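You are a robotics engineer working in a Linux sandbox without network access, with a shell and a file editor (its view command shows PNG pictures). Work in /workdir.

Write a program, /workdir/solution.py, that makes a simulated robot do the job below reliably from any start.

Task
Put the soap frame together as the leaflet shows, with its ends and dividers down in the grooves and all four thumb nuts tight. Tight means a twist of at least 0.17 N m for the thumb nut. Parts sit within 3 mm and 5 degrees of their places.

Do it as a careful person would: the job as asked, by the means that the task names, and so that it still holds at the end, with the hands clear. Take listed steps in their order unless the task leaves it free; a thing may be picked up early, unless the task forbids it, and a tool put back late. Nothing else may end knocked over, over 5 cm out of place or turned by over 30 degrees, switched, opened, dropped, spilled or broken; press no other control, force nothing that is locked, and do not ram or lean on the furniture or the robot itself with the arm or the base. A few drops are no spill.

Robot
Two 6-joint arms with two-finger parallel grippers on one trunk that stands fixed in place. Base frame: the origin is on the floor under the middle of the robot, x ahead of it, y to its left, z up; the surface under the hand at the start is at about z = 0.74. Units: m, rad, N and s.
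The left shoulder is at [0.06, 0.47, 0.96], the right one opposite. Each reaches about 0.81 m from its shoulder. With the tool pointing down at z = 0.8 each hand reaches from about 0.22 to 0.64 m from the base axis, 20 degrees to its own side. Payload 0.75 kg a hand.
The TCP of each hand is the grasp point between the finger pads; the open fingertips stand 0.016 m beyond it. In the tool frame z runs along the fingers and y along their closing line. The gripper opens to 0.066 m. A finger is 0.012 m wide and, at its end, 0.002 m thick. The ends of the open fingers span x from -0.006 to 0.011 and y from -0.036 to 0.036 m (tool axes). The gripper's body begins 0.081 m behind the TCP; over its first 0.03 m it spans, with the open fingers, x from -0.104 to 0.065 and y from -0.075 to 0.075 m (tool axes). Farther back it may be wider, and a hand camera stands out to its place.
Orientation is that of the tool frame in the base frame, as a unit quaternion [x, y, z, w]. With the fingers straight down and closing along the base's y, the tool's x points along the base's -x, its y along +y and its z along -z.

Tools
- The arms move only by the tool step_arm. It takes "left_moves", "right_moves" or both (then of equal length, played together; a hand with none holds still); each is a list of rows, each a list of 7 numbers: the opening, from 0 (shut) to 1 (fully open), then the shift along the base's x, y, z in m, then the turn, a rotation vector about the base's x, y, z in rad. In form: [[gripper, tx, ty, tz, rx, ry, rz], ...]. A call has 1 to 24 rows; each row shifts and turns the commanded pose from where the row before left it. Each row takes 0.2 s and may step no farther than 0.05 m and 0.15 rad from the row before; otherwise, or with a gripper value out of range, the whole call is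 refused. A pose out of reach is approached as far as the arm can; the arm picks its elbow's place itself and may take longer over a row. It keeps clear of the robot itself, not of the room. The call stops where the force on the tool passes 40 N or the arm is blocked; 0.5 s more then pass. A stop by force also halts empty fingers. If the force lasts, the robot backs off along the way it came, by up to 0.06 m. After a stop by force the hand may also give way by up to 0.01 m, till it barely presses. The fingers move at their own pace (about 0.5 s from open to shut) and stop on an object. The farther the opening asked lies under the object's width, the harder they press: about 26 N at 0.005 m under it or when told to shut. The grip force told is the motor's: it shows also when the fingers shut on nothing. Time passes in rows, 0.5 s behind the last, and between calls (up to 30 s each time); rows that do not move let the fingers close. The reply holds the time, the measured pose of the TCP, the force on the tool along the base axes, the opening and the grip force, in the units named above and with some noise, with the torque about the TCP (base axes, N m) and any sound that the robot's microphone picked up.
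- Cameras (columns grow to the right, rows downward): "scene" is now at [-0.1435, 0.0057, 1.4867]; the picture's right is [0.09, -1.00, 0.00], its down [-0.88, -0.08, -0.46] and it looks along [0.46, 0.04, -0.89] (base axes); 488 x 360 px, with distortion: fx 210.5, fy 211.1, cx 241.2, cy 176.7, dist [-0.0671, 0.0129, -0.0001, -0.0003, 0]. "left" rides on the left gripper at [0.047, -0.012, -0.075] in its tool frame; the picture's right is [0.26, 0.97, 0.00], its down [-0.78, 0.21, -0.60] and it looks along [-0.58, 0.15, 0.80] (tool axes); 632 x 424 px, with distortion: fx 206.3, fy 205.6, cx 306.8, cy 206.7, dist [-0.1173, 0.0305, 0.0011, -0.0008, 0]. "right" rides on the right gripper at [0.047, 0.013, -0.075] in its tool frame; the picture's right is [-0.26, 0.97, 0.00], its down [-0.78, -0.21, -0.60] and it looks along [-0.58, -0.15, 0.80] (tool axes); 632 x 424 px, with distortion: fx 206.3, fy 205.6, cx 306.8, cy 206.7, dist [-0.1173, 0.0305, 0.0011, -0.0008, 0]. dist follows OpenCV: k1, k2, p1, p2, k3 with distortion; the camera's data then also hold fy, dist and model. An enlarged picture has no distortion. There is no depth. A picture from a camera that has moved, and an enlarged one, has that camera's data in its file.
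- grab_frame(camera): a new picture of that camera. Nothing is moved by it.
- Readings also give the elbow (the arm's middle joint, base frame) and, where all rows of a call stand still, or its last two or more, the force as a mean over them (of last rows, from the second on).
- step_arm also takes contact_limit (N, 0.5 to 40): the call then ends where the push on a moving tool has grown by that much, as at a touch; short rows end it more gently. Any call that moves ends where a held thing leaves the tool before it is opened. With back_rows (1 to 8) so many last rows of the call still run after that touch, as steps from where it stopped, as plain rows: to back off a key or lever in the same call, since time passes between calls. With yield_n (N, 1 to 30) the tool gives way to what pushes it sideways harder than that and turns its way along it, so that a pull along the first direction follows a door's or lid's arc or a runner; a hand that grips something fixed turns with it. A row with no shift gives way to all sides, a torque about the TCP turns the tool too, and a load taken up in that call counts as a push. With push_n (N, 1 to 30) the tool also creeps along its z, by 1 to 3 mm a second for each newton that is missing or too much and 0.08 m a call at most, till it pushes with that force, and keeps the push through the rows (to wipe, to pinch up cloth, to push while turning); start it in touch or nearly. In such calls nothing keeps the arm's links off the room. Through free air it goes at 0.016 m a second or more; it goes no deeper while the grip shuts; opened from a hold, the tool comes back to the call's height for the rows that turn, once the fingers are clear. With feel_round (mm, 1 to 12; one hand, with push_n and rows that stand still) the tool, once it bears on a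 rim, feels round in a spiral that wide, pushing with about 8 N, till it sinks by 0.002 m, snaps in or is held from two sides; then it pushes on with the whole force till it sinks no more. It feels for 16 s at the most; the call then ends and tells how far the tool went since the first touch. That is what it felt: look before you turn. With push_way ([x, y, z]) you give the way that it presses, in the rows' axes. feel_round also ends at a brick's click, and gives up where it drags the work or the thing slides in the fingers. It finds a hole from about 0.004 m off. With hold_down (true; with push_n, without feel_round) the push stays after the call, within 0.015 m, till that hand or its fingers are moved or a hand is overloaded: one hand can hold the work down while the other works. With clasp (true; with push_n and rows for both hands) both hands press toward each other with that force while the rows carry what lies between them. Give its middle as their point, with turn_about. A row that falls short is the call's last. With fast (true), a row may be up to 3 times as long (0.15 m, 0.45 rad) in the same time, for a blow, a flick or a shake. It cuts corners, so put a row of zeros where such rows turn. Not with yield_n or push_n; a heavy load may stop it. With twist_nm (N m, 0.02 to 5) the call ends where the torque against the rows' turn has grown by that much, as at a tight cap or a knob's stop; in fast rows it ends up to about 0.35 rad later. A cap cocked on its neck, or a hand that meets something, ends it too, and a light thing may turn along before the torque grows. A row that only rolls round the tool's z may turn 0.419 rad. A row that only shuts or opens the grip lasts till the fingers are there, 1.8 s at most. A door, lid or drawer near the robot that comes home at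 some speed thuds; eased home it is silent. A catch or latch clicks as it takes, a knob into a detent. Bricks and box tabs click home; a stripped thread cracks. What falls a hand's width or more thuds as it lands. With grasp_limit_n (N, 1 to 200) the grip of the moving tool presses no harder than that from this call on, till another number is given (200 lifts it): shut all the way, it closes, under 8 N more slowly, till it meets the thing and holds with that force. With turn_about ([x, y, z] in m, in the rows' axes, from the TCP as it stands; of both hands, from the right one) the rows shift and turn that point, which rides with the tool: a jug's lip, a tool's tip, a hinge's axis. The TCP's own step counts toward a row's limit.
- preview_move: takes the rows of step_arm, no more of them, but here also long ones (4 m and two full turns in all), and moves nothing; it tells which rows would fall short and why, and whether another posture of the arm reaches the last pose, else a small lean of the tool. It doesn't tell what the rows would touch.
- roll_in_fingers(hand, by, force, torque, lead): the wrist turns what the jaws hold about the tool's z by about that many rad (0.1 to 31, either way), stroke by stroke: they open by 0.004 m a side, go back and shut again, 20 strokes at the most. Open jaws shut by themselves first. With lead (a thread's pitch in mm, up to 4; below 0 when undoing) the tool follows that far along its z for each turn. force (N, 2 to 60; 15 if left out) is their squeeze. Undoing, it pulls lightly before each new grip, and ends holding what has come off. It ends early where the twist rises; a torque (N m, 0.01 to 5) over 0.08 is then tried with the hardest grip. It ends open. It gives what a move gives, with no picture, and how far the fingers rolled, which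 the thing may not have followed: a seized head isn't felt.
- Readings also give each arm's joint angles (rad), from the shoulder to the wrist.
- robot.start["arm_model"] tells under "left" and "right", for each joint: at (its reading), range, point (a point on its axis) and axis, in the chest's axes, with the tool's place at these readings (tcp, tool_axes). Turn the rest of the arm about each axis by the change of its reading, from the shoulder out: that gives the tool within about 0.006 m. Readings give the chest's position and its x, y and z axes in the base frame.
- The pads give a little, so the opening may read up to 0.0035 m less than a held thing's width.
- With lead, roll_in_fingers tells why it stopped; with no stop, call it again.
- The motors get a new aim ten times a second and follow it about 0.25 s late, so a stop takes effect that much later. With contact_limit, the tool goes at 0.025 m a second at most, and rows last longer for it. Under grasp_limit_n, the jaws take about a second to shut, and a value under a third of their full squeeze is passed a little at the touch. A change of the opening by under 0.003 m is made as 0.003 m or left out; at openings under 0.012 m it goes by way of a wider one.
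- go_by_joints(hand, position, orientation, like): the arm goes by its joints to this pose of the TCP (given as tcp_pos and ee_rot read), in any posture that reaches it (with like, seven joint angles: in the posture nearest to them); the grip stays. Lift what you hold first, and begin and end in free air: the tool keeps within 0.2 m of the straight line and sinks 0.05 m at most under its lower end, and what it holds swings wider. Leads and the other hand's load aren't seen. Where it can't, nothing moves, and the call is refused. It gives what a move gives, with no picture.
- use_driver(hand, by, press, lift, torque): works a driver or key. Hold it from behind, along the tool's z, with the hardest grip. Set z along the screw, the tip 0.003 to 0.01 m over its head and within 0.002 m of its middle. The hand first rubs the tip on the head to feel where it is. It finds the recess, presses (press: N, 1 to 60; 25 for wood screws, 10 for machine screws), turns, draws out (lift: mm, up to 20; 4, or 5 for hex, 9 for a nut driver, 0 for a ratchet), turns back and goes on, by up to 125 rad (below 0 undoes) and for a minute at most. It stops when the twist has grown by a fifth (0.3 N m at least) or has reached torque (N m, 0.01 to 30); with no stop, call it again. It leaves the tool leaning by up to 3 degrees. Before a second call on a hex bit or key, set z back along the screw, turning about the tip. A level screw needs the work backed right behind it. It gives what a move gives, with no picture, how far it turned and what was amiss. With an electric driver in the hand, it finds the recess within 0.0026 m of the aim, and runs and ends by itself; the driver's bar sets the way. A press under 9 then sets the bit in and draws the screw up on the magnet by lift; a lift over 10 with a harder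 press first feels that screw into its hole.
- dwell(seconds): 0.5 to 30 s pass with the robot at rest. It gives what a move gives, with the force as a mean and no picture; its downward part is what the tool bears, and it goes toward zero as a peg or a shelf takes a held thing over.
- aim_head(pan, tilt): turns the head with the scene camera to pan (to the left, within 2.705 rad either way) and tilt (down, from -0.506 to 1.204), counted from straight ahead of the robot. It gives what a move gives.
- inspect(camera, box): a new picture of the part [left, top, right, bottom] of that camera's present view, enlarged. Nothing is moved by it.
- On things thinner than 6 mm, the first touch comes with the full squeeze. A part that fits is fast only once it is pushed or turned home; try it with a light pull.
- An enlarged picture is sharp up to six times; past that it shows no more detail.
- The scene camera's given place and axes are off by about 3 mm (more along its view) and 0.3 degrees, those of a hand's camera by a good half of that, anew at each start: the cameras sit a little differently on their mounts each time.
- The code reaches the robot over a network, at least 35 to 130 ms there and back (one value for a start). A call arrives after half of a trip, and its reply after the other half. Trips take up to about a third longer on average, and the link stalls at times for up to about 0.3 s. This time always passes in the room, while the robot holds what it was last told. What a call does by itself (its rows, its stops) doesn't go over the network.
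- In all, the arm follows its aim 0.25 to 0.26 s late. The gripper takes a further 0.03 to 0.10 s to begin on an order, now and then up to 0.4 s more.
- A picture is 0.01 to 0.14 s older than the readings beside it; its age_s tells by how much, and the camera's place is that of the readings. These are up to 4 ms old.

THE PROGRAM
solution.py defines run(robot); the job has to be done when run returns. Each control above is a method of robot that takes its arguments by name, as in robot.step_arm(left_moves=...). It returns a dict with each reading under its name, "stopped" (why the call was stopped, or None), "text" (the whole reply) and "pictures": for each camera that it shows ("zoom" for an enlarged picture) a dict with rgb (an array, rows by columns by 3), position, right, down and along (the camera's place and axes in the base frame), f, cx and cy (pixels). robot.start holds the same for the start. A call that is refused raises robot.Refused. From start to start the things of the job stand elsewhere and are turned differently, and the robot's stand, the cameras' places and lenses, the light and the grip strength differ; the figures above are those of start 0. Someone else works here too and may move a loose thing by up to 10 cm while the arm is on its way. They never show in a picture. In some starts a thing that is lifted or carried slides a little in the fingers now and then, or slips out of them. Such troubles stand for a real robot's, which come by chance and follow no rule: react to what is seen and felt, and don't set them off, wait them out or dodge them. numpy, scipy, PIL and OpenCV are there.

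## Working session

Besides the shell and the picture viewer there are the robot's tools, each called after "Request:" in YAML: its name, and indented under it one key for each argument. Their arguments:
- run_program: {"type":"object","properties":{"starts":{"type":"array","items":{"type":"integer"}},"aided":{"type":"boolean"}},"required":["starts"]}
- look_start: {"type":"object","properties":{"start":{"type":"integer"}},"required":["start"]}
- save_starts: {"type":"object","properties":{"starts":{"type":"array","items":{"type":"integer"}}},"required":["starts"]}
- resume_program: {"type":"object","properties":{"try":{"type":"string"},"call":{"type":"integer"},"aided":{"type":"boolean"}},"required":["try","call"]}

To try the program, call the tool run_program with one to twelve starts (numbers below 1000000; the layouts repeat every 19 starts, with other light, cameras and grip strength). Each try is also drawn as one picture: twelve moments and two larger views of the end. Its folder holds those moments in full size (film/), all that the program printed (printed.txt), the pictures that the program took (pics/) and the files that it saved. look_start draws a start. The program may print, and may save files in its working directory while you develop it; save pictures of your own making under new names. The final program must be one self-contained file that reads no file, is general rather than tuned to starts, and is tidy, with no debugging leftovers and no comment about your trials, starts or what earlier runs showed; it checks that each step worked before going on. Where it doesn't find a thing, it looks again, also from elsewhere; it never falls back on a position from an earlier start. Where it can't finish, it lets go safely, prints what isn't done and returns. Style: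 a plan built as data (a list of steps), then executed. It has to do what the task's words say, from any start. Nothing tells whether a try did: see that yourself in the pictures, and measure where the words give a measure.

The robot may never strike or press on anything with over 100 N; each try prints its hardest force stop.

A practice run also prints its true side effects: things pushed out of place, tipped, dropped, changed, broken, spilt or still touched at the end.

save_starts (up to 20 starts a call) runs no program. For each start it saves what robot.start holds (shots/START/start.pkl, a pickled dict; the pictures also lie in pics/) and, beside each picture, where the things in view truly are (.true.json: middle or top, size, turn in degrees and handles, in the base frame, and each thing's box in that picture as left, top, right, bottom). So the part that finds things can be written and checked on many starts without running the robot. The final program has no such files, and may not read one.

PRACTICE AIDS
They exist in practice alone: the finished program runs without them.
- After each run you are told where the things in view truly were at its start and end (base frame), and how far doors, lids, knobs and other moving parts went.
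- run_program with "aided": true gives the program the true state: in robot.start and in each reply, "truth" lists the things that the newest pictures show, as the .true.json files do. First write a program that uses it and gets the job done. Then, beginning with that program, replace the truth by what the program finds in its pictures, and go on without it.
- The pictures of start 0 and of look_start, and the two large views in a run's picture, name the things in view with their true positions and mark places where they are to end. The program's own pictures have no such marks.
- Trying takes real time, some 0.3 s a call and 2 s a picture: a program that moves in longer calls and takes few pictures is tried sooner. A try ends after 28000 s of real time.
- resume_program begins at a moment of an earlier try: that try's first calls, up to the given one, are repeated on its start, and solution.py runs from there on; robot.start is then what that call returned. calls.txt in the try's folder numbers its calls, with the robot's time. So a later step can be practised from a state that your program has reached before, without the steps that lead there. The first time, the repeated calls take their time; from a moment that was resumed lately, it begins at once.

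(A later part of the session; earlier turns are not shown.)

View /workdir/pics/m1.png

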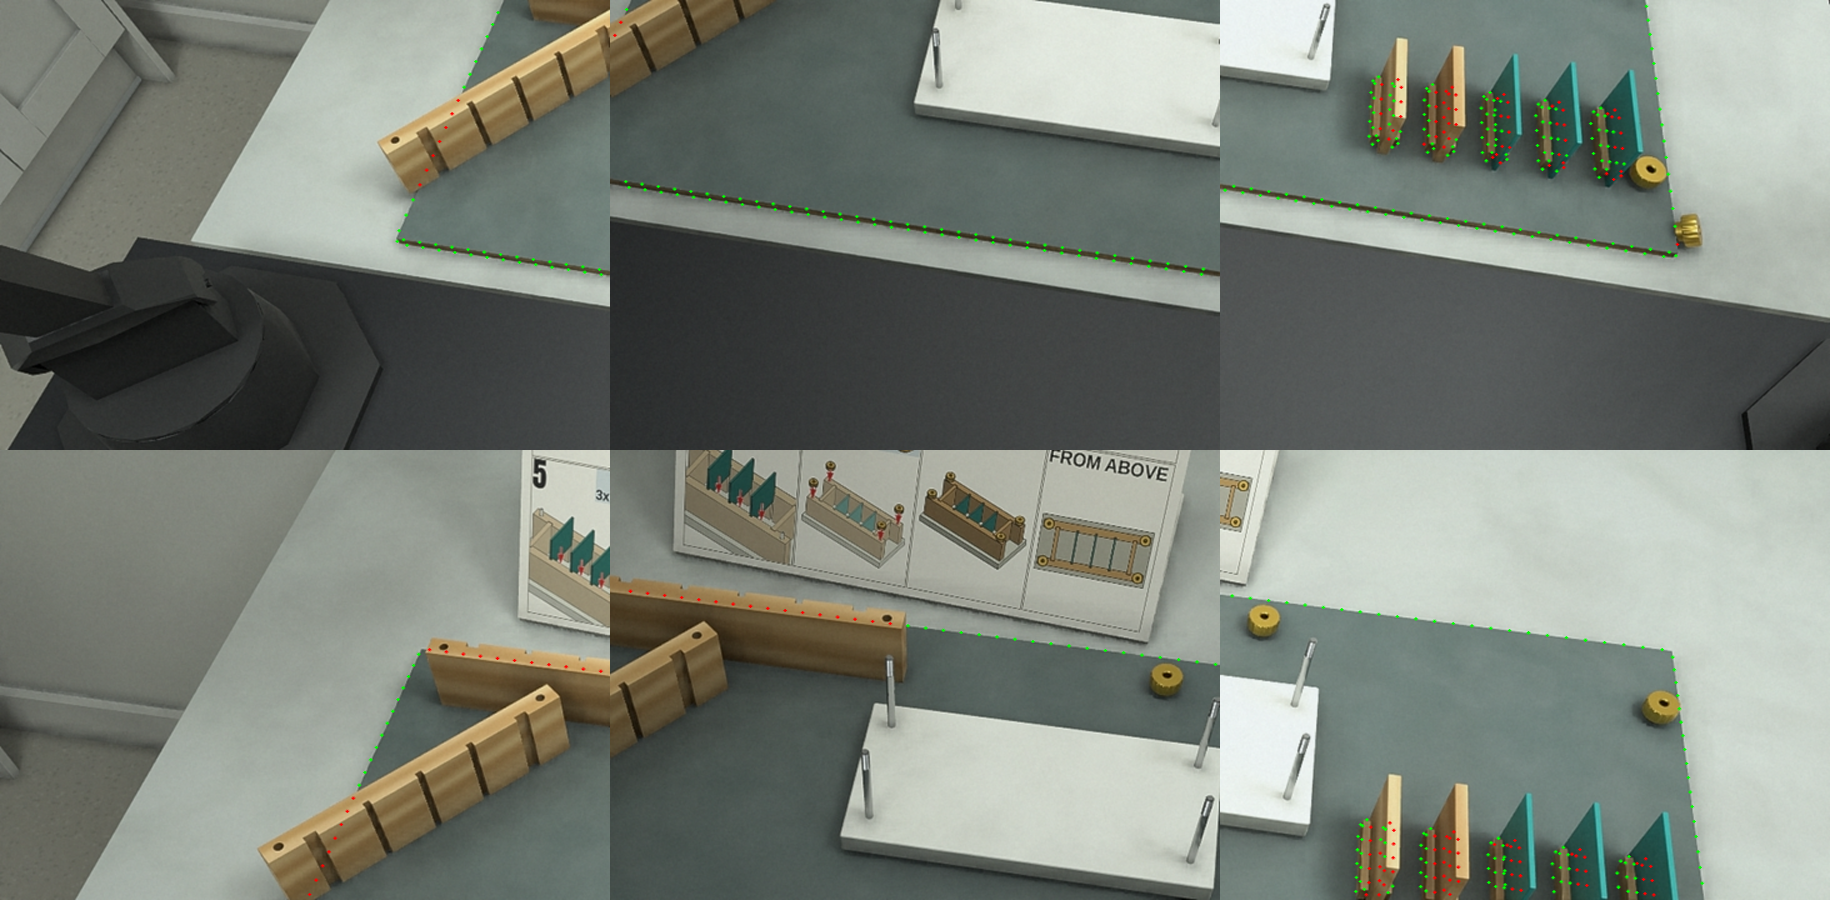

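```bash
cd /workdir && ls -la src dev && wc -l src/*.py && cat build.sh && cat dev/cfg.py && cat src/a_*.py src/b_*.py
```

```text
dev:
total 168
drwxr-xr-x 2 agent agent  4096 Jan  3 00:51 .
drwxr-xr-x 9 agent agent  4096 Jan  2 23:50 ..
-rw-r--r-- 1 agent agent  2286 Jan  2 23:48 B0.pkl
-rw-r--r-- 1 agent agent     7 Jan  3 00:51 cfg.py
-rw-r--r-- 1 agent agent  4538 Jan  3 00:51 devtools.py
-rw-r--r-- 1 agent agent 18556 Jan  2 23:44 hv.pkl
-rw-r--r-- 1 agent agent  1256 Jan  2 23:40 kin0.py
-rw-r--r-- 1 agent agent  1384 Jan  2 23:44 lib.py
-rw-r--r-- 1 agent agent  1296 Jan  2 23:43 rect0.py
-rw-r--r-- 1 agent agent   749 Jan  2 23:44 t1.py
-rw-r--r-- 1 agent agent   831 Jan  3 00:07 t10.py
-rw-r--r-- 1 agent agent  1569 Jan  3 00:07 t11.py
-rw-r--r-- 1 agent agent  2613 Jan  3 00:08 t12.py
-rw-r--r-- 1 agent agent   912 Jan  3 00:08 t13.py
-rw-r--r-- 1 agent agent  1758 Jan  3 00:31 t14.py
-rw-r--r-- 1 agent agent   870 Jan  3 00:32 t15.py
-rw-r--r-- 1 agent agent  1871 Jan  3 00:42 t16.py
-rw-r--r-- 1 agent agent   319 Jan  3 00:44 t17.py
-rw-r--r-- 1 agent agent  2232 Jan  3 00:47 t18.py
-rw-r--r-- 1 agent agent  1058 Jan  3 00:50 t19.py
-rw-r--r-- 1 agent agent  1171 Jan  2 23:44 t2.py
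-rw-r--r-- 1 agent agent  2202 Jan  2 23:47 t3.py
-rw-r--r-- 1 agent agent  1216 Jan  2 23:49 t4.py
-rw-r--r-- 1 agent agent  1227 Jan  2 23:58 t5.py
-rw-r--r-- 1 agent agent  1707 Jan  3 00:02 t6.py
-rw-r--r-- 1 agent agent   673 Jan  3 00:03 t7.py
-rw-r--r-- 1 agent agent  2543 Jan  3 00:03 t8.py
-rw-r--r-- 1 agent agent   730 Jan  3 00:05 t9.py
-rw-r--r-- 1 agent agent  2937 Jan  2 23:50 x1.py
-rw-r--r-- 1 agent agent  1116 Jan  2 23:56 x2.py
-rw-r--r-- 1 agent agent  1227 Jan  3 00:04 x3.py
-rw-r--r-- 1 agent agent  1037 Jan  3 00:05 x4.py
-rw-r--r-- 1 agent agent  5498 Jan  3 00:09 x5.py
-rw-r--r-- 1 agent agent  1965 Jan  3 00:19 x6.py
-rw-r--r-- 1 agent agent  1676 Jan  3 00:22 x7.py
-rw-r--r-- 1 agent agent   460 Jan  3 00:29 x8.py

src:
total 108
drwxr-xr-x 2 agent agent  4096 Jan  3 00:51 .
drwxr-xr-x 9 agent agent  4096 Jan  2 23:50 ..
-rw-r--r-- 1 agent agent  2570 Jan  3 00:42 a_geom.py
-rw-r--r-- 1 agent agent 13314 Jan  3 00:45 b_kit.py
-rw-r--r-- 1 agent agent 10369 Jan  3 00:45 c_vision.py
-rw-r--r-- 1 agent agent  5452 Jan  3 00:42 d_find.py
-rw-r--r-- 1 agent agent 12826 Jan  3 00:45 e_arm.py
-rw-r--r-- 1 agent agent  1788 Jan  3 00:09 f_link.py
-rw-r--r-- 1 agent agent  5383 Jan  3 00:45 g_scene.py
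-rw-r--r-- 1 agent agent 11341 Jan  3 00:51 h_routes.py
-rw-r--r-- 1 agent agent  7205 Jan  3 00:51 i_bench.py
-rw-r--r-- 1 agent agent  6656 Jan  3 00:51 j_fitter.py
-rw-r--r-- 1 agent agent  2088 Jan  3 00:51 y_plan.py
  104 src/a_geom.py
  274 src/b_kit.py
  211 src/c_vision.py
  102 src/d_find.py
  263 src/e_arm.py
   47 src/f_link.py
  103 src/g_scene.py
  215 src/h_routes.py
  145 src/i_bench.py
  135 src/j_fitter.py
   60 src/y_plan.py
 1659 total
#!/bin/bash
# usage: build.sh [extra file]
cd /workdir; cat src/[a-y]_*.py dev/devtools.py $1 > solution.py; python3 -m py_compile solution.py
STOP=9
"""Assemble the soap frame: two sides, two ends, three dividers, four thumb nuts.

The arms are soft and their readings are some degrees off, so every part and both
hands are located by fitting edge models of the kit to the camera pictures.  The
job itself is the list PLAN at the end of this file.
"""
import collections
import functools
import itertools

import cv2
import numpy as np
from scipy.spatial import ConvexHull
from scipy.spatial.transform import Rotation
from scipy.stats.qmc import Halton

# ---------------------------------------------------------------- rigid motions

MM = 0.001
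DEG = np.pi / 180
X, Y, Z = np.eye(3)
HALF_TURN = np.diag([-1.0, -1.0, 1.0, 1.0])
norm = np.linalg.norm


def unit(v):
    return v / norm(v, axis=-1, keepdims=True)


def wrap(angle, period=2 * np.pi):
    return (angle + period / 2) % period - period / 2


def rot(vector):
    return cv2.Rodrigues(np.asarray(vector, float))[0]


def rotvec(matrix):
    return Rotation.from_matrix(matrix).as_rotvec()


def pose(position=(0, 0, 0), rotation=None):
    t = np.eye(4)
    t[:3, 3] = position
    if rotation is not None:
        t[:3, :3] = rotation
    return t


def level(position, yaw):
    return pose(position, rot(Z * yaw))


def yaw_of(t):
    return np.arctan2(t[1, 0], t[0, 0])


def lean_of(t):
    return np.arccos(np.clip(abs(t[2, 2]), 0, 1))


def inv(t):
    return pose(-t[:3, :3].T @ t[:3, 3], t[:3, :3].T)


def carry(t, points):
    return np.asarray(points, float) @ t[:3, :3].T + t[:3, 3]


def shifted(t, shift):
    return pose(shift) @ t


def nudged(t, step):
    """The pose moved by a shift and a turn that are given in its own axes."""
    return t @ pose(step[:3], rot(step[3:]))


def offset(a, b):
    """The step for which nudged(a, step) is b."""
    d = inv(a) @ b
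    return np.r_[d[:3, 3], rotvec(d[:3, :3])]


def gap(a, b):
    """Shift and turn from pose a to pose b, in the base's axes."""
    return np.r_[b[:3, 3] - a[:3, 3], rotvec(b[:3, :3] @ a[:3, :3].T)]


def spread(shift, turn):
    """Six standard deviations, from millimetres and degrees."""
    return np.r_[np.ones(3) * shift * MM, np.ones(3) * turn * DEG]


def sliding(at, shift, turn):
    """The spread of a thing at this pose that can only slide and turn on a level surface."""
    return (spread([shift, shift, 0], [0, 0, turn]).reshape(2, 3) @ at[:3, :3] ** 2).ravel()


def turned(t, vector, about):
    """The pose turned about a point; vector and point are in the base frame."""
    return pose(about, rot(vector)) @ shifted(t, -np.asarray(about, float))


# ---------------------------------------------------------------- the kit

TABLE_Z = 0.740
BOARD = np.array([0.84, 0.34, 0.009])
BOARD_Z = TABLE_Z + BOARD[2]
BASE, BASE_ROUNDING = np.array([0.27, 0.13, 0.02]), 0.002
STUD_X, STUD_Y, STUD_R, STUD_TOP = 0.117, 0.044, 0.003, 0.093
SIDE_LENGTH, SIDE_THICK, WALL = 0.26, 0.018, 0.06
HOLE_R, GROOVE_DEPTH, GROOVE_PLAY = 0.0038, 0.005, 0.0016
PLATE_WIDTH = 0.078
THICK = {"side": SIDE_THICK, "end": 0.009, "divider": 0.004, "nut": 0.024}
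GROOVES = {"end": (-0.094, 0.094), "divider": (-0.046, 0.0, 0.046)}
RACK = [(kind, 0.185 + 0.046 * i, -0.08) for i, kind in enumerate(["end"] * 2 + ["divider"] * 3)]
RAIL = np.array([0.006, 0.06, 0.014])
LEAFLET, LEAFLET_SLOPE = np.array([0.42, 0.193, 0.265]), 60 * DEG
FULL_OPENING, PAD = 0.066, np.array([0.0035, 0, 0.008])
NUT_R, NUT_TOP, COLLAR_R, COLLAR_TOP, BORE_R = 0.012, 0.016, 0.006, 0.006, 0.0032

# Each material's kind of tint, and its usual colour on faces that look up and on the others.
ANY, DARK, LIGHT, WOOD, TEAL, BRASS = range(6)
COLOURS = {
    "table": (LIGHT, (185, 188, 185), (185, 188, 185)),
    "board": (DARK, (92, 106, 104), (75, 65, 48)),
    "white": (LIGHT, (215, 215, 210), (120, 121, 115)),
    "wood": (WOOD, (208, 168, 115), (120, 92, 52)),
    "rail": (WOOD, (130, 105, 72), (70, 56, 36)),
    "teal": (TEAL, (58, 170, 162), (22, 85, 78)),
    "brass": (BRASS, (200, 170, 70), (105, 85, 28)),
    "steel": (ANY, (170, 170, 168), (135, 135, 132)),
    "hole": (ANY, (50, 35, 18), (50, 35, 18)),
    "paper": (ANY, (200, 200, 198), (200, 200, 198)),
    "ink": (ANY, (110, 110, 108), (110, 110, 108)),
    "finger": (ANY, (35, 35, 35), (35, 35, 35)),
    "robot": (ANY, (35, 35, 35), (35, 35, 35)),
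}
MATERIALS = list(COLOURS)
TINTS = np.array([tint for tint, *_ in COLOURS.values()])
PALETTE = np.array([colours for _, *colours in COLOURS.values()], float).reshape(-1, 3)


class Shape:
    """Convex solids, the main one first, which hide and colour things, and the edges to look for."""

    def __init__(self):
        self.solids, self.edges, self.rings, self.rods, self.fillets = [], [], [], [], []
        self.corners, self.wire = np.zeros((2, 0, 3))

    def solid(self, material, points):
        hull = ConvexHull(np.array(points, float))
        points, planes = hull.points[hull.vertices], np.unique(hull.equations.round(7), axis=0)
        middle = (points.min(0) + points.max(0)) / 2
        self.solids.append((planes, middle, norm(points - middle, axis=1).max(), MATERIALS.index(material)))
        if len(self.solids) == 1:
            cloud = middle + (Halton(3, seed=0).random(100) - 0.5) * np.ptp(points, axis=0)
            self.bulk, self.tint = cloud[(cloud @ planes[:, :3].T + planes[:, 3]).max(1) < 0], COLOURS[material][0]
        self.corners = np.vstack([self.corners, points])
        self.low, self.high = self.corners.min(0), self.corners.max(0)
        self.middle, self.radius = (self.low + self.high) / 2, norm(self.high - self.low) / 2
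        wire = [self.wire]
        for face, plane, neighbours in zip(hull.simplices, hull.equations, hull.neighbors):
            for k in np.flatnonzero(hull.equations[neighbours, :3] @ plane[:3] < 0.999):
                a, b = hull.points[np.delete(face, k)]
                wire.append(np.linspace(a, b, min(int(norm(b - a) / 0.005) + 2, 50)))
        wire = np.vstack(wire)
        self.wire = wire[np.unique((wire / 0.002).round(), axis=0, return_index=True)[1]]
        return self

    def distance(self, points, most):
        """How near the points come, at least; `most` if they all stay farther off."""
        points = points[((points > self.low - most) & (points < self.high + most)).all(1)]
        for planes, *_ in self.solids if len(points) else ():
            most = min(most, (planes[:, :3] @ points.T + planes[:, 3:]).max(0).min())
        return most

    def box(self, material, low, high):
        return self.solid(material, list(itertools.product(*zip(low, high))))

    def outline(self, polygon, low, high):
        for a, b in zip(polygon, polygon[1:] + polygon[:1]):
            self.edges += [((*a, low), (*b, low)), ((*a, high), (*b, high)), ((*a, low), (*a, high))]
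        return self

    def block(self, material, low, high):
        polygon = [(low[0], low[1]), (high[0], low[1]), (high[0], high[1]), (low[0], high[1])]
        return self.box(material, low, high).outline(polygon, low[2], high[2])

    def rounded_block(self, material, low, high, radius):
        core = np.array(list(itertools.product(*zip(low + radius, high - radius))))
        fan = [rot(axis * k * np.pi / 6) @ np.roll(axis, 1) for axis in (X, Y, Z) for k in range(12)]
        for a, b in itertools.combinations(core, 2):
            if np.count_nonzero(a != b) == 1:
                self.fillets.append((a, b, radius, unit(np.sign(a - (low + high) / 2) * (a == b))))
        return self.solid(material, [corner + radius * way for corner in core for way in fan])

    def cylinder(self, material, x, y, radius, low, high, rings=(), flanks=True):
        angles = np.arange(24) * np.pi / 12
        self.solid(material, [(x + radius * np.cos(a), y + radius * np.sin(a), z)
                              for a in angles for z in (low, high)])
        self.rings += [(x, y, z, radius) for z in rings]
        if flanks:
            self.rods.append((x, y, low, high, radius))
        return self

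    def samples(self, eye, pitch):
        """Points on the edges, `pitch` radians apart as seen from eye, and their tangents."""
        segments = list(self.edges)
        for x, y, low, high, radius in self.rods:
            across = radius * unit(np.array([eye[1] - y, x - eye[0]]))
            for dx, dy in (across, -across):
                segments.append(((x + dx, y + dy, low), (x + dx, y + dy, high)))
        for a, b, radius, crease in self.fillets:
            grazing = unit(np.cross(b - a, eye - a))
            cosine = grazing @ crease
            out = radius * (grazing * np.sign(cosine) if abs(cosine) > 0.7 else crease)
            segments.append((a + out, b + out))
        points, tangents = [np.zeros((0, 3))], [np.zeros((0, 3))]
        for a, b in np.array(segments, float).reshape(-1, 2, 3):
            nearest = a + (b - a) * np.clip((eye - a) @ (b - a) / norm(b - a) ** 2, 0, 1)
            n = int(np.clip(norm(b - a) / norm(nearest - eye) / pitch + 0.7, 0, 300))
            points.append(a + np.outer((np.arange(n) + 0.5) / max(n, 1), b - a))
            tangents.append(np.tile(unit(b - a), (n, 1)))
        for x, y, z, radius in self.rings:
            n = int(np.clip(12 * radius / norm(eye - (x, y, z)) / pitch, 6, 48))
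            angles = np.arange(n) * 2 * np.pi / n
            out = np.c_[np.cos(angles), np.sin(angles), np.zeros(n)]
            points.append((x, y, z) + radius * out)
            tangents.append(np.cross(Z, out))
        return np.vstack(points), np.vstack(tangents)


def rack_shape():
    shape = Shape()
    for kind, x, y in RACK:
        for sign in (-1, 1):
            foot = np.array([x + sign * (THICK[kind] + GROOVE_PLAY + RAIL[0]) / 2, y, 0])
            shape.block("rail", foot - RAIL * (0.5, 0.5, 0), foot + RAIL * (0.5, 0.5, 1))
    return shape


def base_shape():
    shape = Shape().rounded_block("white", BASE * (-0.5, -0.5, 0), BASE * (0.5, 0.5, 1), BASE_ROUNDING)
    for x, y in itertools.product((-STUD_X, STUD_X), (-STUD_Y, STUD_Y)):
        shape.cylinder("steel", x, y, STUD_R, BASE[2], STUD_TOP)
    return shape


def side_shape():
    """Its length lies along x and its grooves open toward +y."""
    x, y = SIDE_LENGTH / 2, SIDE_THICK / 2
    floor = y - GROOVE_DEPTH
    cuts = sorted(middle + sign * (THICK[kind] + GROOVE_PLAY) / 2
                  for kind in GROOVES for middle in GROOVES[kind] for sign in (-1, 1))
    shape = Shape().box("wood", (-x, -y, 0), (x, floor, WALL))
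    for a, b in np.reshape([-x, *cuts, x], (-1, 2)):
        shape.box("wood", (a, floor, 0), (b, y, WALL))
    polygon = [(x, y), (x, -y), (-x, -y), (-x, y)]
    for a, b in np.reshape(cuts, (-1, 2)):
        polygon += [(a, y), (a, floor), (b, floor), (b, y)]
    for hole in (-STUD_X, STUD_X):
        shape.cylinder("hole", hole, 0, HOLE_R, -2e-5, WALL + 2e-5, rings=(0, WALL), flanks=False)
    return shape.outline(polygon, 0, WALL)


def plate_shape(kind, material):
    """Its width lies along x and its thickness along y."""
    x, y = PLATE_WIDTH / 2, THICK[kind] / 2
    return Shape().block(material, (-x, -y, 0), (x, y, WALL))


def nut_shape():
    shape = Shape().cylinder("brass", 0, 0, NUT_R, COLLAR_TOP, NUT_TOP, rings=(COLLAR_TOP, NUT_TOP))
    shape.cylinder("brass", 0, 0, COLLAR_R, 0, COLLAR_TOP, rings=(0,))
    return shape.cylinder("hole", 0, 0, BORE_R, -2e-5, NUT_TOP + 2e-5, rings=(0, NUT_TOP), flanks=False)


def leaflet_shape():
    """It stands like a roof with its ridge along x; the face toward -y is ruled into panels."""
    x, y, z = LEAFLET * (0.5, 0.5, 1)
    gable = (-y, 0), (y, 0), (z / np.tan(LEAFLET_SLOPE) - y, z)
    shape = Shape().solid("paper", [(end, *point) for end in (-x, x) for point in gable])
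    face = pose((0, -y, 0), rot(X * LEAFLET_SLOPE))
    columns, rows = np.linspace(-0.201, 0.201, 5), np.linspace(0.011, 0.275, 3)
    lines = [((u, rows[0], 0), (u, rows[-1], 0), X) for u in columns]
    for a, b, across in np.array(lines + [((columns[0], v, 0), (columns[-1], v, 0), Y) for v in rows]):
        borders = [carry(face, (a + side * across, b + side * across)) for side in (-2 * MM, 2 * MM)]
        shape.solid("ink", np.vstack([np.vstack(borders) + lift * Z for lift in (0, MM / 2)])).edges += borders
    return shape


def trunk_shape():
    """The deck and the pedestals that the arms stand on."""
    shape = Shape().box("robot", (-0.2, -0.66, 0.79), (0.193, 0.66, 0.825))
    for y in (-0.47, 0.47):
        shape.cylinder("robot", 0.06, y, 0.11, 0.82, 0.845).cylinder("robot", 0.06, y, 0.075, 0.82, 1.0)
    return shape


def finger_points(sections, width, sign):
    return [(x * MM, sign * (width / 2 + y * MM), z * MM) for z, xs, ys in sections for x in xs for y in ys]


def fingertip_shape():
    """The ends of the open fingers, with the edges that their own camera sees."""
    shape = Shape()
    for sign in (-1, 1):
        p = finger_points([FINGERTIP, (-6, (-8.6, 13.3), (1.7, 10.5))], FULL_OPENING, sign)
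        shape.solid("finger", p).edges += [(p[4], p[0]), (p[0], p[2]), (p[2], p[3]), (p[3], p[7])]
    return shape


@functools.lru_cache(maxsize=None)
def gripper_shape(millimetres, margin=0.0):
    """Fingers, rail, both cameras and wrist of a gripper at this opening, in the tool's axes."""
    shape = Shape()
    for sign, sections in itertools.product((-1, 1), FINGER):
        shape.solid("robot", finger_points(sections, millimetres * MM, sign))
    for low, high in GRIPPER_BOXES * MM:
        shape.box("robot", low - margin, high + margin)
    return shape


# In millimetres and the tool's axes; a finger's cross-section is its z, x span and y span.
FINGERTIP = (16, (-1.2, 8.8), (-0.2, 1.4))
FINGER = [[FINGERTIP, (-45, (-22, 22), (4, 27))],
          [(-35, (-18, 22), (4, 24)), (-50, (-27, 31), (4, 27)), (-73, (-19, 22), (4, 27))]]
GRIPPER_BOXES = np.array([[(-25, -75, -101), (30, 75, -73)], [(30, -25, -94), (65, 25, -68)],
                          [(-113, -23, -137), (-20, 23, -93)], [(-36, -36, -225), (36, 36, -101)]])
SHAPES = {"board": Shape().block("board", BOARD * (-0.5, -0.5, -1), BOARD * (0.5, 0.5, 0)),
          "rack": rack_shape(), "base": base_shape(), "side": side_shape(), "nut": nut_shape(),
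          "end": plate_shape("end", "wood"), "divider": plate_shape("divider", "teal"),
          "leaflet": leaflet_shape(), "trunk": trunk_shape(), "fingertips": fingertip_shape(),
          "table": Shape().box("table", (0, -0.7, TABLE_Z - 0.2), (1.0, 0.9, TABLE_Z)),
          "limb": Shape().box("robot", (-0.03, -0.03, -0.03), (0.03, 0.03, 0.33))}


def clearance(shape, at, bodies, most=0.03):
    """The least gap between a shape at this pose and the bodies; `most` if it is wider."""
    middle, wire = carry(at, shape.middle), carry(at, shape.wire)
    for body in bodies:
        other, there = body.shape, body.pose
        if norm(carry(there, other.middle) - middle) < shape.radius + other.radius + most:
            most = other.distance(carry(inv(there), wire), most)
            most = shape.distance(carry(inv(at) @ there, other.wire), most)
    return most


class Body:
    """Something with a pose, given in its parent's axes or else in the base frame."""

    def __init__(self, kind, local=None, parent=None):
        self.kind, self.shape, self.parent = kind, SHAPES.get(kind), parent
        self.local = np.eye(4) if local is None else local

    @property
    def pose(self):
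        return self.local if self.parent is None else self.parent.pose @ self.local

    @pose.setter
    def pose(self, value):
        self.local = value if self.parent is None else inv(self.parent.pose) @ value

    @property
    def place(self):
        return self.pose[:3, 3]

    def attach(self, parent):
        now = self.pose
        self.parent = parent
        self.pose = now

    def rides_on(self, other):
        return self is other or (self.parent is not None and self.parent.rides_on(other))
```

```bash
cd /workdir && cat src/c_*.py src/d_*.py
```

```text
# ---------------------------------------------------------------- fitting models to pictures

def camera_pose(picture):
    axes = np.c_[picture["right"], picture["down"], picture["along"]]
    return pose(picture["position"], Rotation.from_matrix(axes).as_matrix())


class View:
    """A picture and the camera (a Body) that took it."""

    def __init__(self, picture, camera):
        self.camera = camera
        self.rgb = np.asarray(picture["rgb"], np.float32)
        self.size = np.array(self.rgb.shape[1::-1])
        self.focal = np.array([picture["f"], picture.get("fy", picture["f"])])
        self.centre = np.array([picture["cx"], picture["cy"]])
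        self.dist = np.array(picture.get("dist", np.zeros(5)), float)

    def project(self, points):
        p = carry(inv(self.camera.pose), points)
        x, y = np.moveaxis(p[..., :2] / np.maximum(p[..., 2:], 1e-4), -1, 0)
        k1, k2, p1, p2, k3 = self.dist
        r2 = x * x + y * y
        gain = 1 + r2 * (k1 + r2 * (k2 + r2 * k3))
        bent = np.stack([x * gain + 2 * p1 * x * y + p2 * (r2 + 2 * x * x),
                         y * gain + 2 * p2 * x * y + p1 * (r2 + 2 * y * y)], -1)
        return bent * self.focal + self.centre

    def rays(self, pixels):
        flat = (np.asarray(pixels, float).reshape(-1, 1, 2) - self.centre) / self.focal
        if self.dist.any():
            stop = (cv2.TERM_CRITERIA_COUNT, 20, 0)
            flat = cv2.undistortPointsIter(flat, np.eye(3), self.dist, None, None, stop)
        return unit(np.c_[flat[:, 0], np.ones(len(flat))]) @ self.camera.pose[:3, :3].T

    def on_plane(self, pixels, z):
        rays, eye = self.rays(pixels), self.camera.place
        return eye + rays * ((z - eye[2]) / np.minimum(rays[:, 2:], -1e-3))

    def shows(self, pixels, border=3):
        return ((pixels > border) & (pixels < self.size - 1 - border)).all(-1)

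    def colours(self, pixels):
        """Colours at an array of rows by columns of pixel positions."""
        return cv2.remap(self.rgb, pixels.astype(np.float32), None, cv2.INTER_LINEAR,
                         borderMode=cv2.BORDER_REPLICATE)


def cast(eye, rays, bodies):
    """Distance to what each ray meets first, and that surface's row in PALETTE."""
    depth, label = np.full(len(rays), 9.0), np.zeros(len(rays), int)
    for body in bodies:
        at = body.pose
        start, ways = carry(inv(at), eye), rays @ at[:3, :3]
        for planes, middle, radius, material in body.shape.solids:
            to = middle - start
            near = np.flatnonzero(to @ to - (ways @ to) ** 2 < radius ** 2)
            if not len(near):
                continue
            slope = ways[near] @ planes[:, :3].T + 1e-12
            t = -(planes[:, :3] @ start + planes[:, 3]) / slope
            entries = np.where(slope < 0, t, -9.0)
            entry = entries.max(1)
            hit = (entry > 0) & (entry < np.where(slope > 0, t, 9.0).min(1)) & (entry < depth[near])
            upward = planes[entries[hit].argmax(1), :3] @ at[2, :3] > 0.7
            depth[near[hit]] = entry[hit]
            label[near[hit]] = 2 * material + ~upward
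    return depth, label


def contrast_filters():
    """For each pair of surfaces, the colour weights that read 1 on a step between them."""
    filters = np.zeros((len(PALETTE), len(PALETTE), 3))
    for (i, a), (j, b) in itertools.permutations(enumerate(PALETTE), 2):
        scatter = 0.03 * (np.outer(a, a) + np.outer(b, b)) + 400 * np.eye(3)
        weights = np.linalg.solve(scatter, b - a)
        if weights @ (b - a) > 0.7:
            filters[i, j] = weights / (weights @ (b - a))
    return filters


FILTERS = contrast_filters()
ROBOT = MATERIALS.index("robot")


class Edges:
    """The visible edge points of some bodies in one view, and steps in colour near them."""

    def __init__(self, view, bodies, scenery, pitch):
        self.view, self.bodies = view, bodies
        eye = view.camera.place
        points, tangents, owner = [], [], []
        for i, body in enumerate(bodies):
            at = body.pose
            p, t = body.shape.samples(carry(inv(at), eye), pitch / view.focal[0] * (1 + (body.kind in ("board", "rack"))))
            points.append(carry(at, p))
            tangents.append(t @ at[:3, :3].T)
            owner.append(np.full(len(p), i))
        self.points, self.owner = np.vstack(points), np.concatenate(owner)
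        self.pixels = view.project(self.points)
        along = view.project(self.points + 1e-5 * np.vstack(tangents)) - self.pixels + 1e-12
        self.normals = unit(along)[:, ::-1] * (1, -1)
        self.filters = np.zeros_like(self.points)
        self.keep(view.shows(self.pixels))
        if not len(self.points):
            return
        rays = view.rays([self.pixels + k * self.normals for k in (-1.2, 0, 1.2)])
        depth, label = (a.reshape(3, -1) for a in cast(eye, rays, scenery))
        self.filters = FILTERS[label[0], label[2]]
        unhidden = depth[1] > norm(self.points - eye, axis=1) - 1.5 * MM
        self.keep(unhidden & self.filters.any(1) & (label // 2 != ROBOT).all(0))

    def keep(self, chosen):
        for name in ("points", "owner", "pixels", "normals", "filters"):
            setattr(self, name, getattr(self, name)[chosen])

    def jacobian(self, frames):
        """How far each point goes across its edge, in pixels, when the frames are nudged."""
        slopes = [self.view.project(self.points + 1e-5 * axis) - self.pixels for axis in (X, Y, Z)]
        pull = np.einsum("anp,np->na", slopes, self.normals) / 1e-5
        blocks = []
        for frame in frames:
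            sign = np.array([int(b.rides_on(frame)) for b in self.bodies]) - self.view.camera.rides_on(frame)
            at = frame.pose
            lever = np.cross(self.points - at[:3, 3], pull)
            blocks.append(sign[self.owner, None] * np.c_[pull @ at[:3, :3], lever @ at[:3, :3]])
        return np.hstack(blocks)

    def search(self, reach, count=4):
        """Offsets and weights of the best few steps within `reach` pixels of each point."""
        half = int(reach.max()) + 3
        steps = np.arange(-half, half + 1)
        line = self.pixels[:, None] + steps[:, None] * self.normals[:, None]
        along = self.normals[:, None, ::-1] * (1, -1)
        profile = sum(self.view.colours(line + k * along) for k in (-1, 0, 1)) / 3
        change = profile[:, 2:] - profile[:, :-2]
        response = np.einsum("nsc,nc->ns", change, self.filters)
        response = cv2.GaussianBlur(response, (5, 1), 0.8)
        before, here, after = response[:, :-2], response[:, 1:-1], response[:, 2:]
        at = steps[2:-2] + 0.5 * (after - before) / np.maximum(2 * here - before - after, 1e-6)
        peak = (here > before) & (here >= after) & (abs(at) <= reach[:, None])
        strength = np.where(peak, np.clip((here - 0.05) / 0.25, 0, 1) + 0.01 * here * (here > 0.05), 0)
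        best = np.argsort(-strength, axis=1)[:, :count]
        return np.take_along_axis(at * peak, best, 1), np.take_along_axis(strength, best, 1)


def best_step(jac, offsets, weights, home, starts, span):
    """The step, in standard deviations, that lays most points on steps in colour."""
    n = jac.shape[1]
    x = span * np.random.default_rng(0).normal(size=(starts, n)) * (np.arange(starts) > 0)[:, None]
    width = span * norm(jac, axis=1)
    for share in ((0.5, 0.35, 0.25, 0.17, 0.11, 0.07, 0.04, 0.02) if starts > 1 else ()) + (0, 0, 0, 0):
        var = (share * width) ** 2 + 1.0
        miss = offsets - (x @ jac.T)[:, :, None]
        p = weights * np.exp(-0.5 * miss ** 2 / var[:, None])
        total = p.sum(2)
        trust = 0.3 * total / (total + 0.1) / var
        aim = (p * offsets).sum(2) / (total + 1e-12)
        weighted = trust[:, None, :] * jac.T
        info = weighted @ jac + np.eye(n)
        x = np.linalg.solve(info, weighted @ aim[:, :, None] + home[:, None])[:, :, 0]
    best = np.argmax(0.3 * np.log(total + 0.1).sum(1) - 0.5 * ((x - home) ** 2).sum(1))
    return x[best], info[best]


class Fit:
    """Moves the frames in `loose`, each within its standard deviations, till the edges of
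    `bodies` lie on those in the views.  All of `scenery` may hide them."""

    def __init__(self, views, bodies, scenery, loose, wide=True):
        frames = list(loose)
        scale = np.concatenate([loose[f] for f in frames]) + 1e-9
        self.before = {f: f.local for f in frames}
        self.tally = {body: np.zeros(2) for body in bodies}
        self.doubt = dict(loose)
        self.sets = []
        rounds = [(1.0, 16, 12), (0.25, 6, 9)] if wide else [(1.0, 2, 9)]
        for share, starts, pitch in rounds + [(0, 1, 7)]:
            sets = [e for e in (Edges(v, bodies, scenery, pitch) for v in views) if len(e.points)]
            if not sets:
                return
            jacs = [e.jacobian(frames) * scale for e in sets]
            found = [e.search(np.clip(2.5 * share * norm(j, axis=1), 0, 90) + 3) for e, j in zip(sets, jacs)]
            jac, (offsets, weights) = np.vstack(jacs), map(np.vstack, zip(*found))
            home = np.concatenate([offset(f.local, self.before[f]) for f in frames])
            home = np.where(scale > 1e-8, home / scale, 0)
            step, info = best_step(jac, offsets, weights, home, starts, share)
            for frame, part in zip(frames, (step * scale).reshape(-1, 6)):
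                frame.local = nudged(frame.local, part)
        matched = ((abs(offsets - (jac @ step)[:, None]) < 1.5) & (weights > 0.1)).any(1)
        owner = np.concatenate([e.owner for e in sets])
        for i, body in enumerate(bodies):
            self.tally[body] = np.array([matched[owner == i].sum(), (owner == i).sum()])
        self.doubt = dict(zip(frames, (np.sqrt(np.diag(np.linalg.inv(info))) * scale).reshape(-1, 6)))
        self.sets, self.matched, self.last = sets, matched, (jac, offsets, weights, step)  # DEV

    def matches(self, *bodies):
        return sum(self.tally[b][0] for b in bodies or self.tally)

    def count(self, *bodies):
        return sum(self.tally[b][1] for b in bodies or self.tally)

    def share(self, *bodies):
        """The part of these bodies' visible edges that the pictures bear out."""
        return self.matches(*bodies) / max(self.count(*bodies), 1)

    def undo(self):
        for frame, local in self.before.items():
            frame.local = local


# ---------------------------------------------------------------- searching pictures for parts

# The ways in which each kind of thing can rest, in degrees about its x axis; None is askew.
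LAYS = {"board": (0,), "base": (0,), "side": (0, 90, -90, None), "end": (0, 90, None),
        "divider": (0, 90, None), "nut": (0, 45, 90, 180, None)}
rng = np.random.default_rng(0)


class Sighting:
    """A view sorted into tints, beside the tints that the known things would show in it."""

    STRIDE = 2

    def __init__(self, view, known):
        self.view = view
        grid = np.stack(np.meshgrid(*(np.arange(0, n, self.STRIDE) for n in view.size)), -1)
        self.rays, self.size = view.rays(grid), grid.shape[:2]
        self.depth, self.due = np.full(self.size, 9.0), np.full(self.size, ANY)
        self.add(known)
        light = np.log(cv2.GaussianBlur(view.rgb, (3, 3), 0.7)[::self.STRIDE, ::self.STRIDE] + 5)
        chroma = -np.diff(light, axis=2)
        plain = np.isin(self.due, (DARK, LIGHT)) & (norm(chroma, axis=2) < 0.3)
        plain[0, 0] = True
        red, yellow = np.moveaxis(chroma - np.median(chroma[plain], axis=0), 2, 0)
        grey = np.where(light[..., 1] > np.percentile(light[plain, 1], 88) - 0.33, LIGHT, DARK)
        tests = [yellow > 0.5 + 0.3 * red, (yellow > 0.17) & (red > 0.1), red < -0.25, red > 0.1]
        self.seen = np.select(tests, [BRASS, WOOD, TEAL, ANY], grey)

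    def add(self, bodies):
        depth, label = (a.reshape(self.size) for a in cast(self.view.camera.place, self.rays, bodies))
        self.due = np.where(depth < self.depth, TINTS[label // 2], self.due)
        self.depth = np.minimum(depth, self.depth)

    def explained(self, tint):
        return cv2.dilate(np.isin(self.due, (ANY, tint)).astype(np.uint8), np.ones((3, 3))) > 0

    def strays(self, tint):
        """Rays to the pixels of this tint that nothing known explains, and the points behind them."""
        chosen = ((self.seen == tint) & ~self.explained(tint)).ravel()
        return self.rays[chosen], (self.view.camera.place + self.rays * self.depth.reshape(-1, 1))[chosen]

    def evidence(self, points, tint):
        """For each point: 1 if it shows the tint, -1 if it shows bare ground; and if it is in view."""
        pixels = self.view.project(points)
        cells = (np.clip(pixels, 0, self.view.size - self.STRIDE) / self.STRIDE).round().astype(int)
        at = cells[..., 1], cells[..., 0]
        worth = np.where(self.seen == tint, ~self.explained(tint), np.where(np.isin(self.seen, (DARK, LIGHT)), -1.0, -0.3))
        in_view = self.view.shows(pixels, 0) & (norm(points - self.view.camera.place, axis=-1) < self.depth[at] + 0.015)
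        return worth[at] * in_view, in_view


def agreement(sightings, shape, poses):
    """For each pose, the area over which the pictures show the shape's tint, less the rest of it."""
    poses = np.reshape(poses, (-1, 4, 4))
    points = shape.bulk @ poses[:, :3, :3].transpose(0, 2, 1) + poses[:, None, :3, 3]
    worth, in_view = np.sum([s.evidence(points, shape.tint) for s in sightings], axis=0)
    sight = np.einsum("ni,nij->nj", unit(poses[:, :3, 3] - sightings[0].view.camera.place), poses[:, :3, :3])
    faces = 1 / np.ptp(shape.bulk, axis=0)
    return (worth / np.maximum(in_view, 1)).mean(1) * (abs(sight) @ faces) / faces.max()


def guesses(sightings, shape, lay, near, climbers=50):
    """A few unlike poses, best first, in which the shape would explain stray colour that is
    seen before the points for which `near` holds."""
    askew = lay is None
    rays, behind = map(np.vstack, zip(*(s.strays(shape.tint) for s in sightings)))
    seeds = np.flatnonzero(near(behind))
    if not len(seeds):
        return []
    centred = pose(-shape.bulk.mean(0))
    pool = []
    for seed in rng.choice(seeds, 10 * climbers):
        a, b, c = rng.uniform(-np.pi, np.pi, 3)
        rotation = rot(Z * a) @ (rot(X * b) @ rot(Y * c) if askew else rot(X * lay * DEG))
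        bulk = carry(centred, shape.bulk) @ rotation.T
        point = rng.choice(bulk)
        height = point[2] - bulk[:, 2].min() + askew * rng.uniform(0, WALL)
        pool.append(pose(behind[seed] + rays[seed] * height / rays[seed, 2] - point, rotation))
    pool = np.array(pool)
    pool = pool[np.argsort(-agreement(sightings, shape, pool @ centred))[:climbers]]
    for size in 0.5 * 0.75 ** np.arange(11):
        trials = np.repeat(pool, 10, axis=0)
        steps = size * rng.normal(size=(len(trials), 6)) * (1, 1, askew, askew, askew, 1)
        steps[::10] = 0
        trials[:, :3, 3] += steps[:, :3] * shape.radius / 2
        trials[:, :3, :3] = Rotation.from_rotvec(steps[:, 3:]).as_matrix() @ trials[:, :3, :3]
        scores = agreement(sightings, shape, trials @ centred).reshape(-1, 10)
        pool = trials.reshape(-1, 10, 4, 4)[np.arange(len(pool)), scores.argmax(1)]
    chosen = []
    for at in pool[np.argsort(-scores.max(1))][:(scores.max(1) > 0.6 * abs(scores.max())).sum()]:
        if all(norm(at[:3, 3] - c[:3, 3]) > 0.2 * shape.radius or abs(abs(at) - abs(c)).max() > 0.2 for c in chosen):
            chosen.append(at)
    return [at @ centred for at in chosen[:5]]


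def height_over(shape, at, bodies):
    """How far the shape at this pose could sink before it lies on one of the bodies."""
    points = carry(at, shape.wire)
    eye = at[:3, 3] + 4 * Z
    return (cast(eye, unit(points - eye), bodies)[0] - norm(points - eye, axis=1)).min()
```

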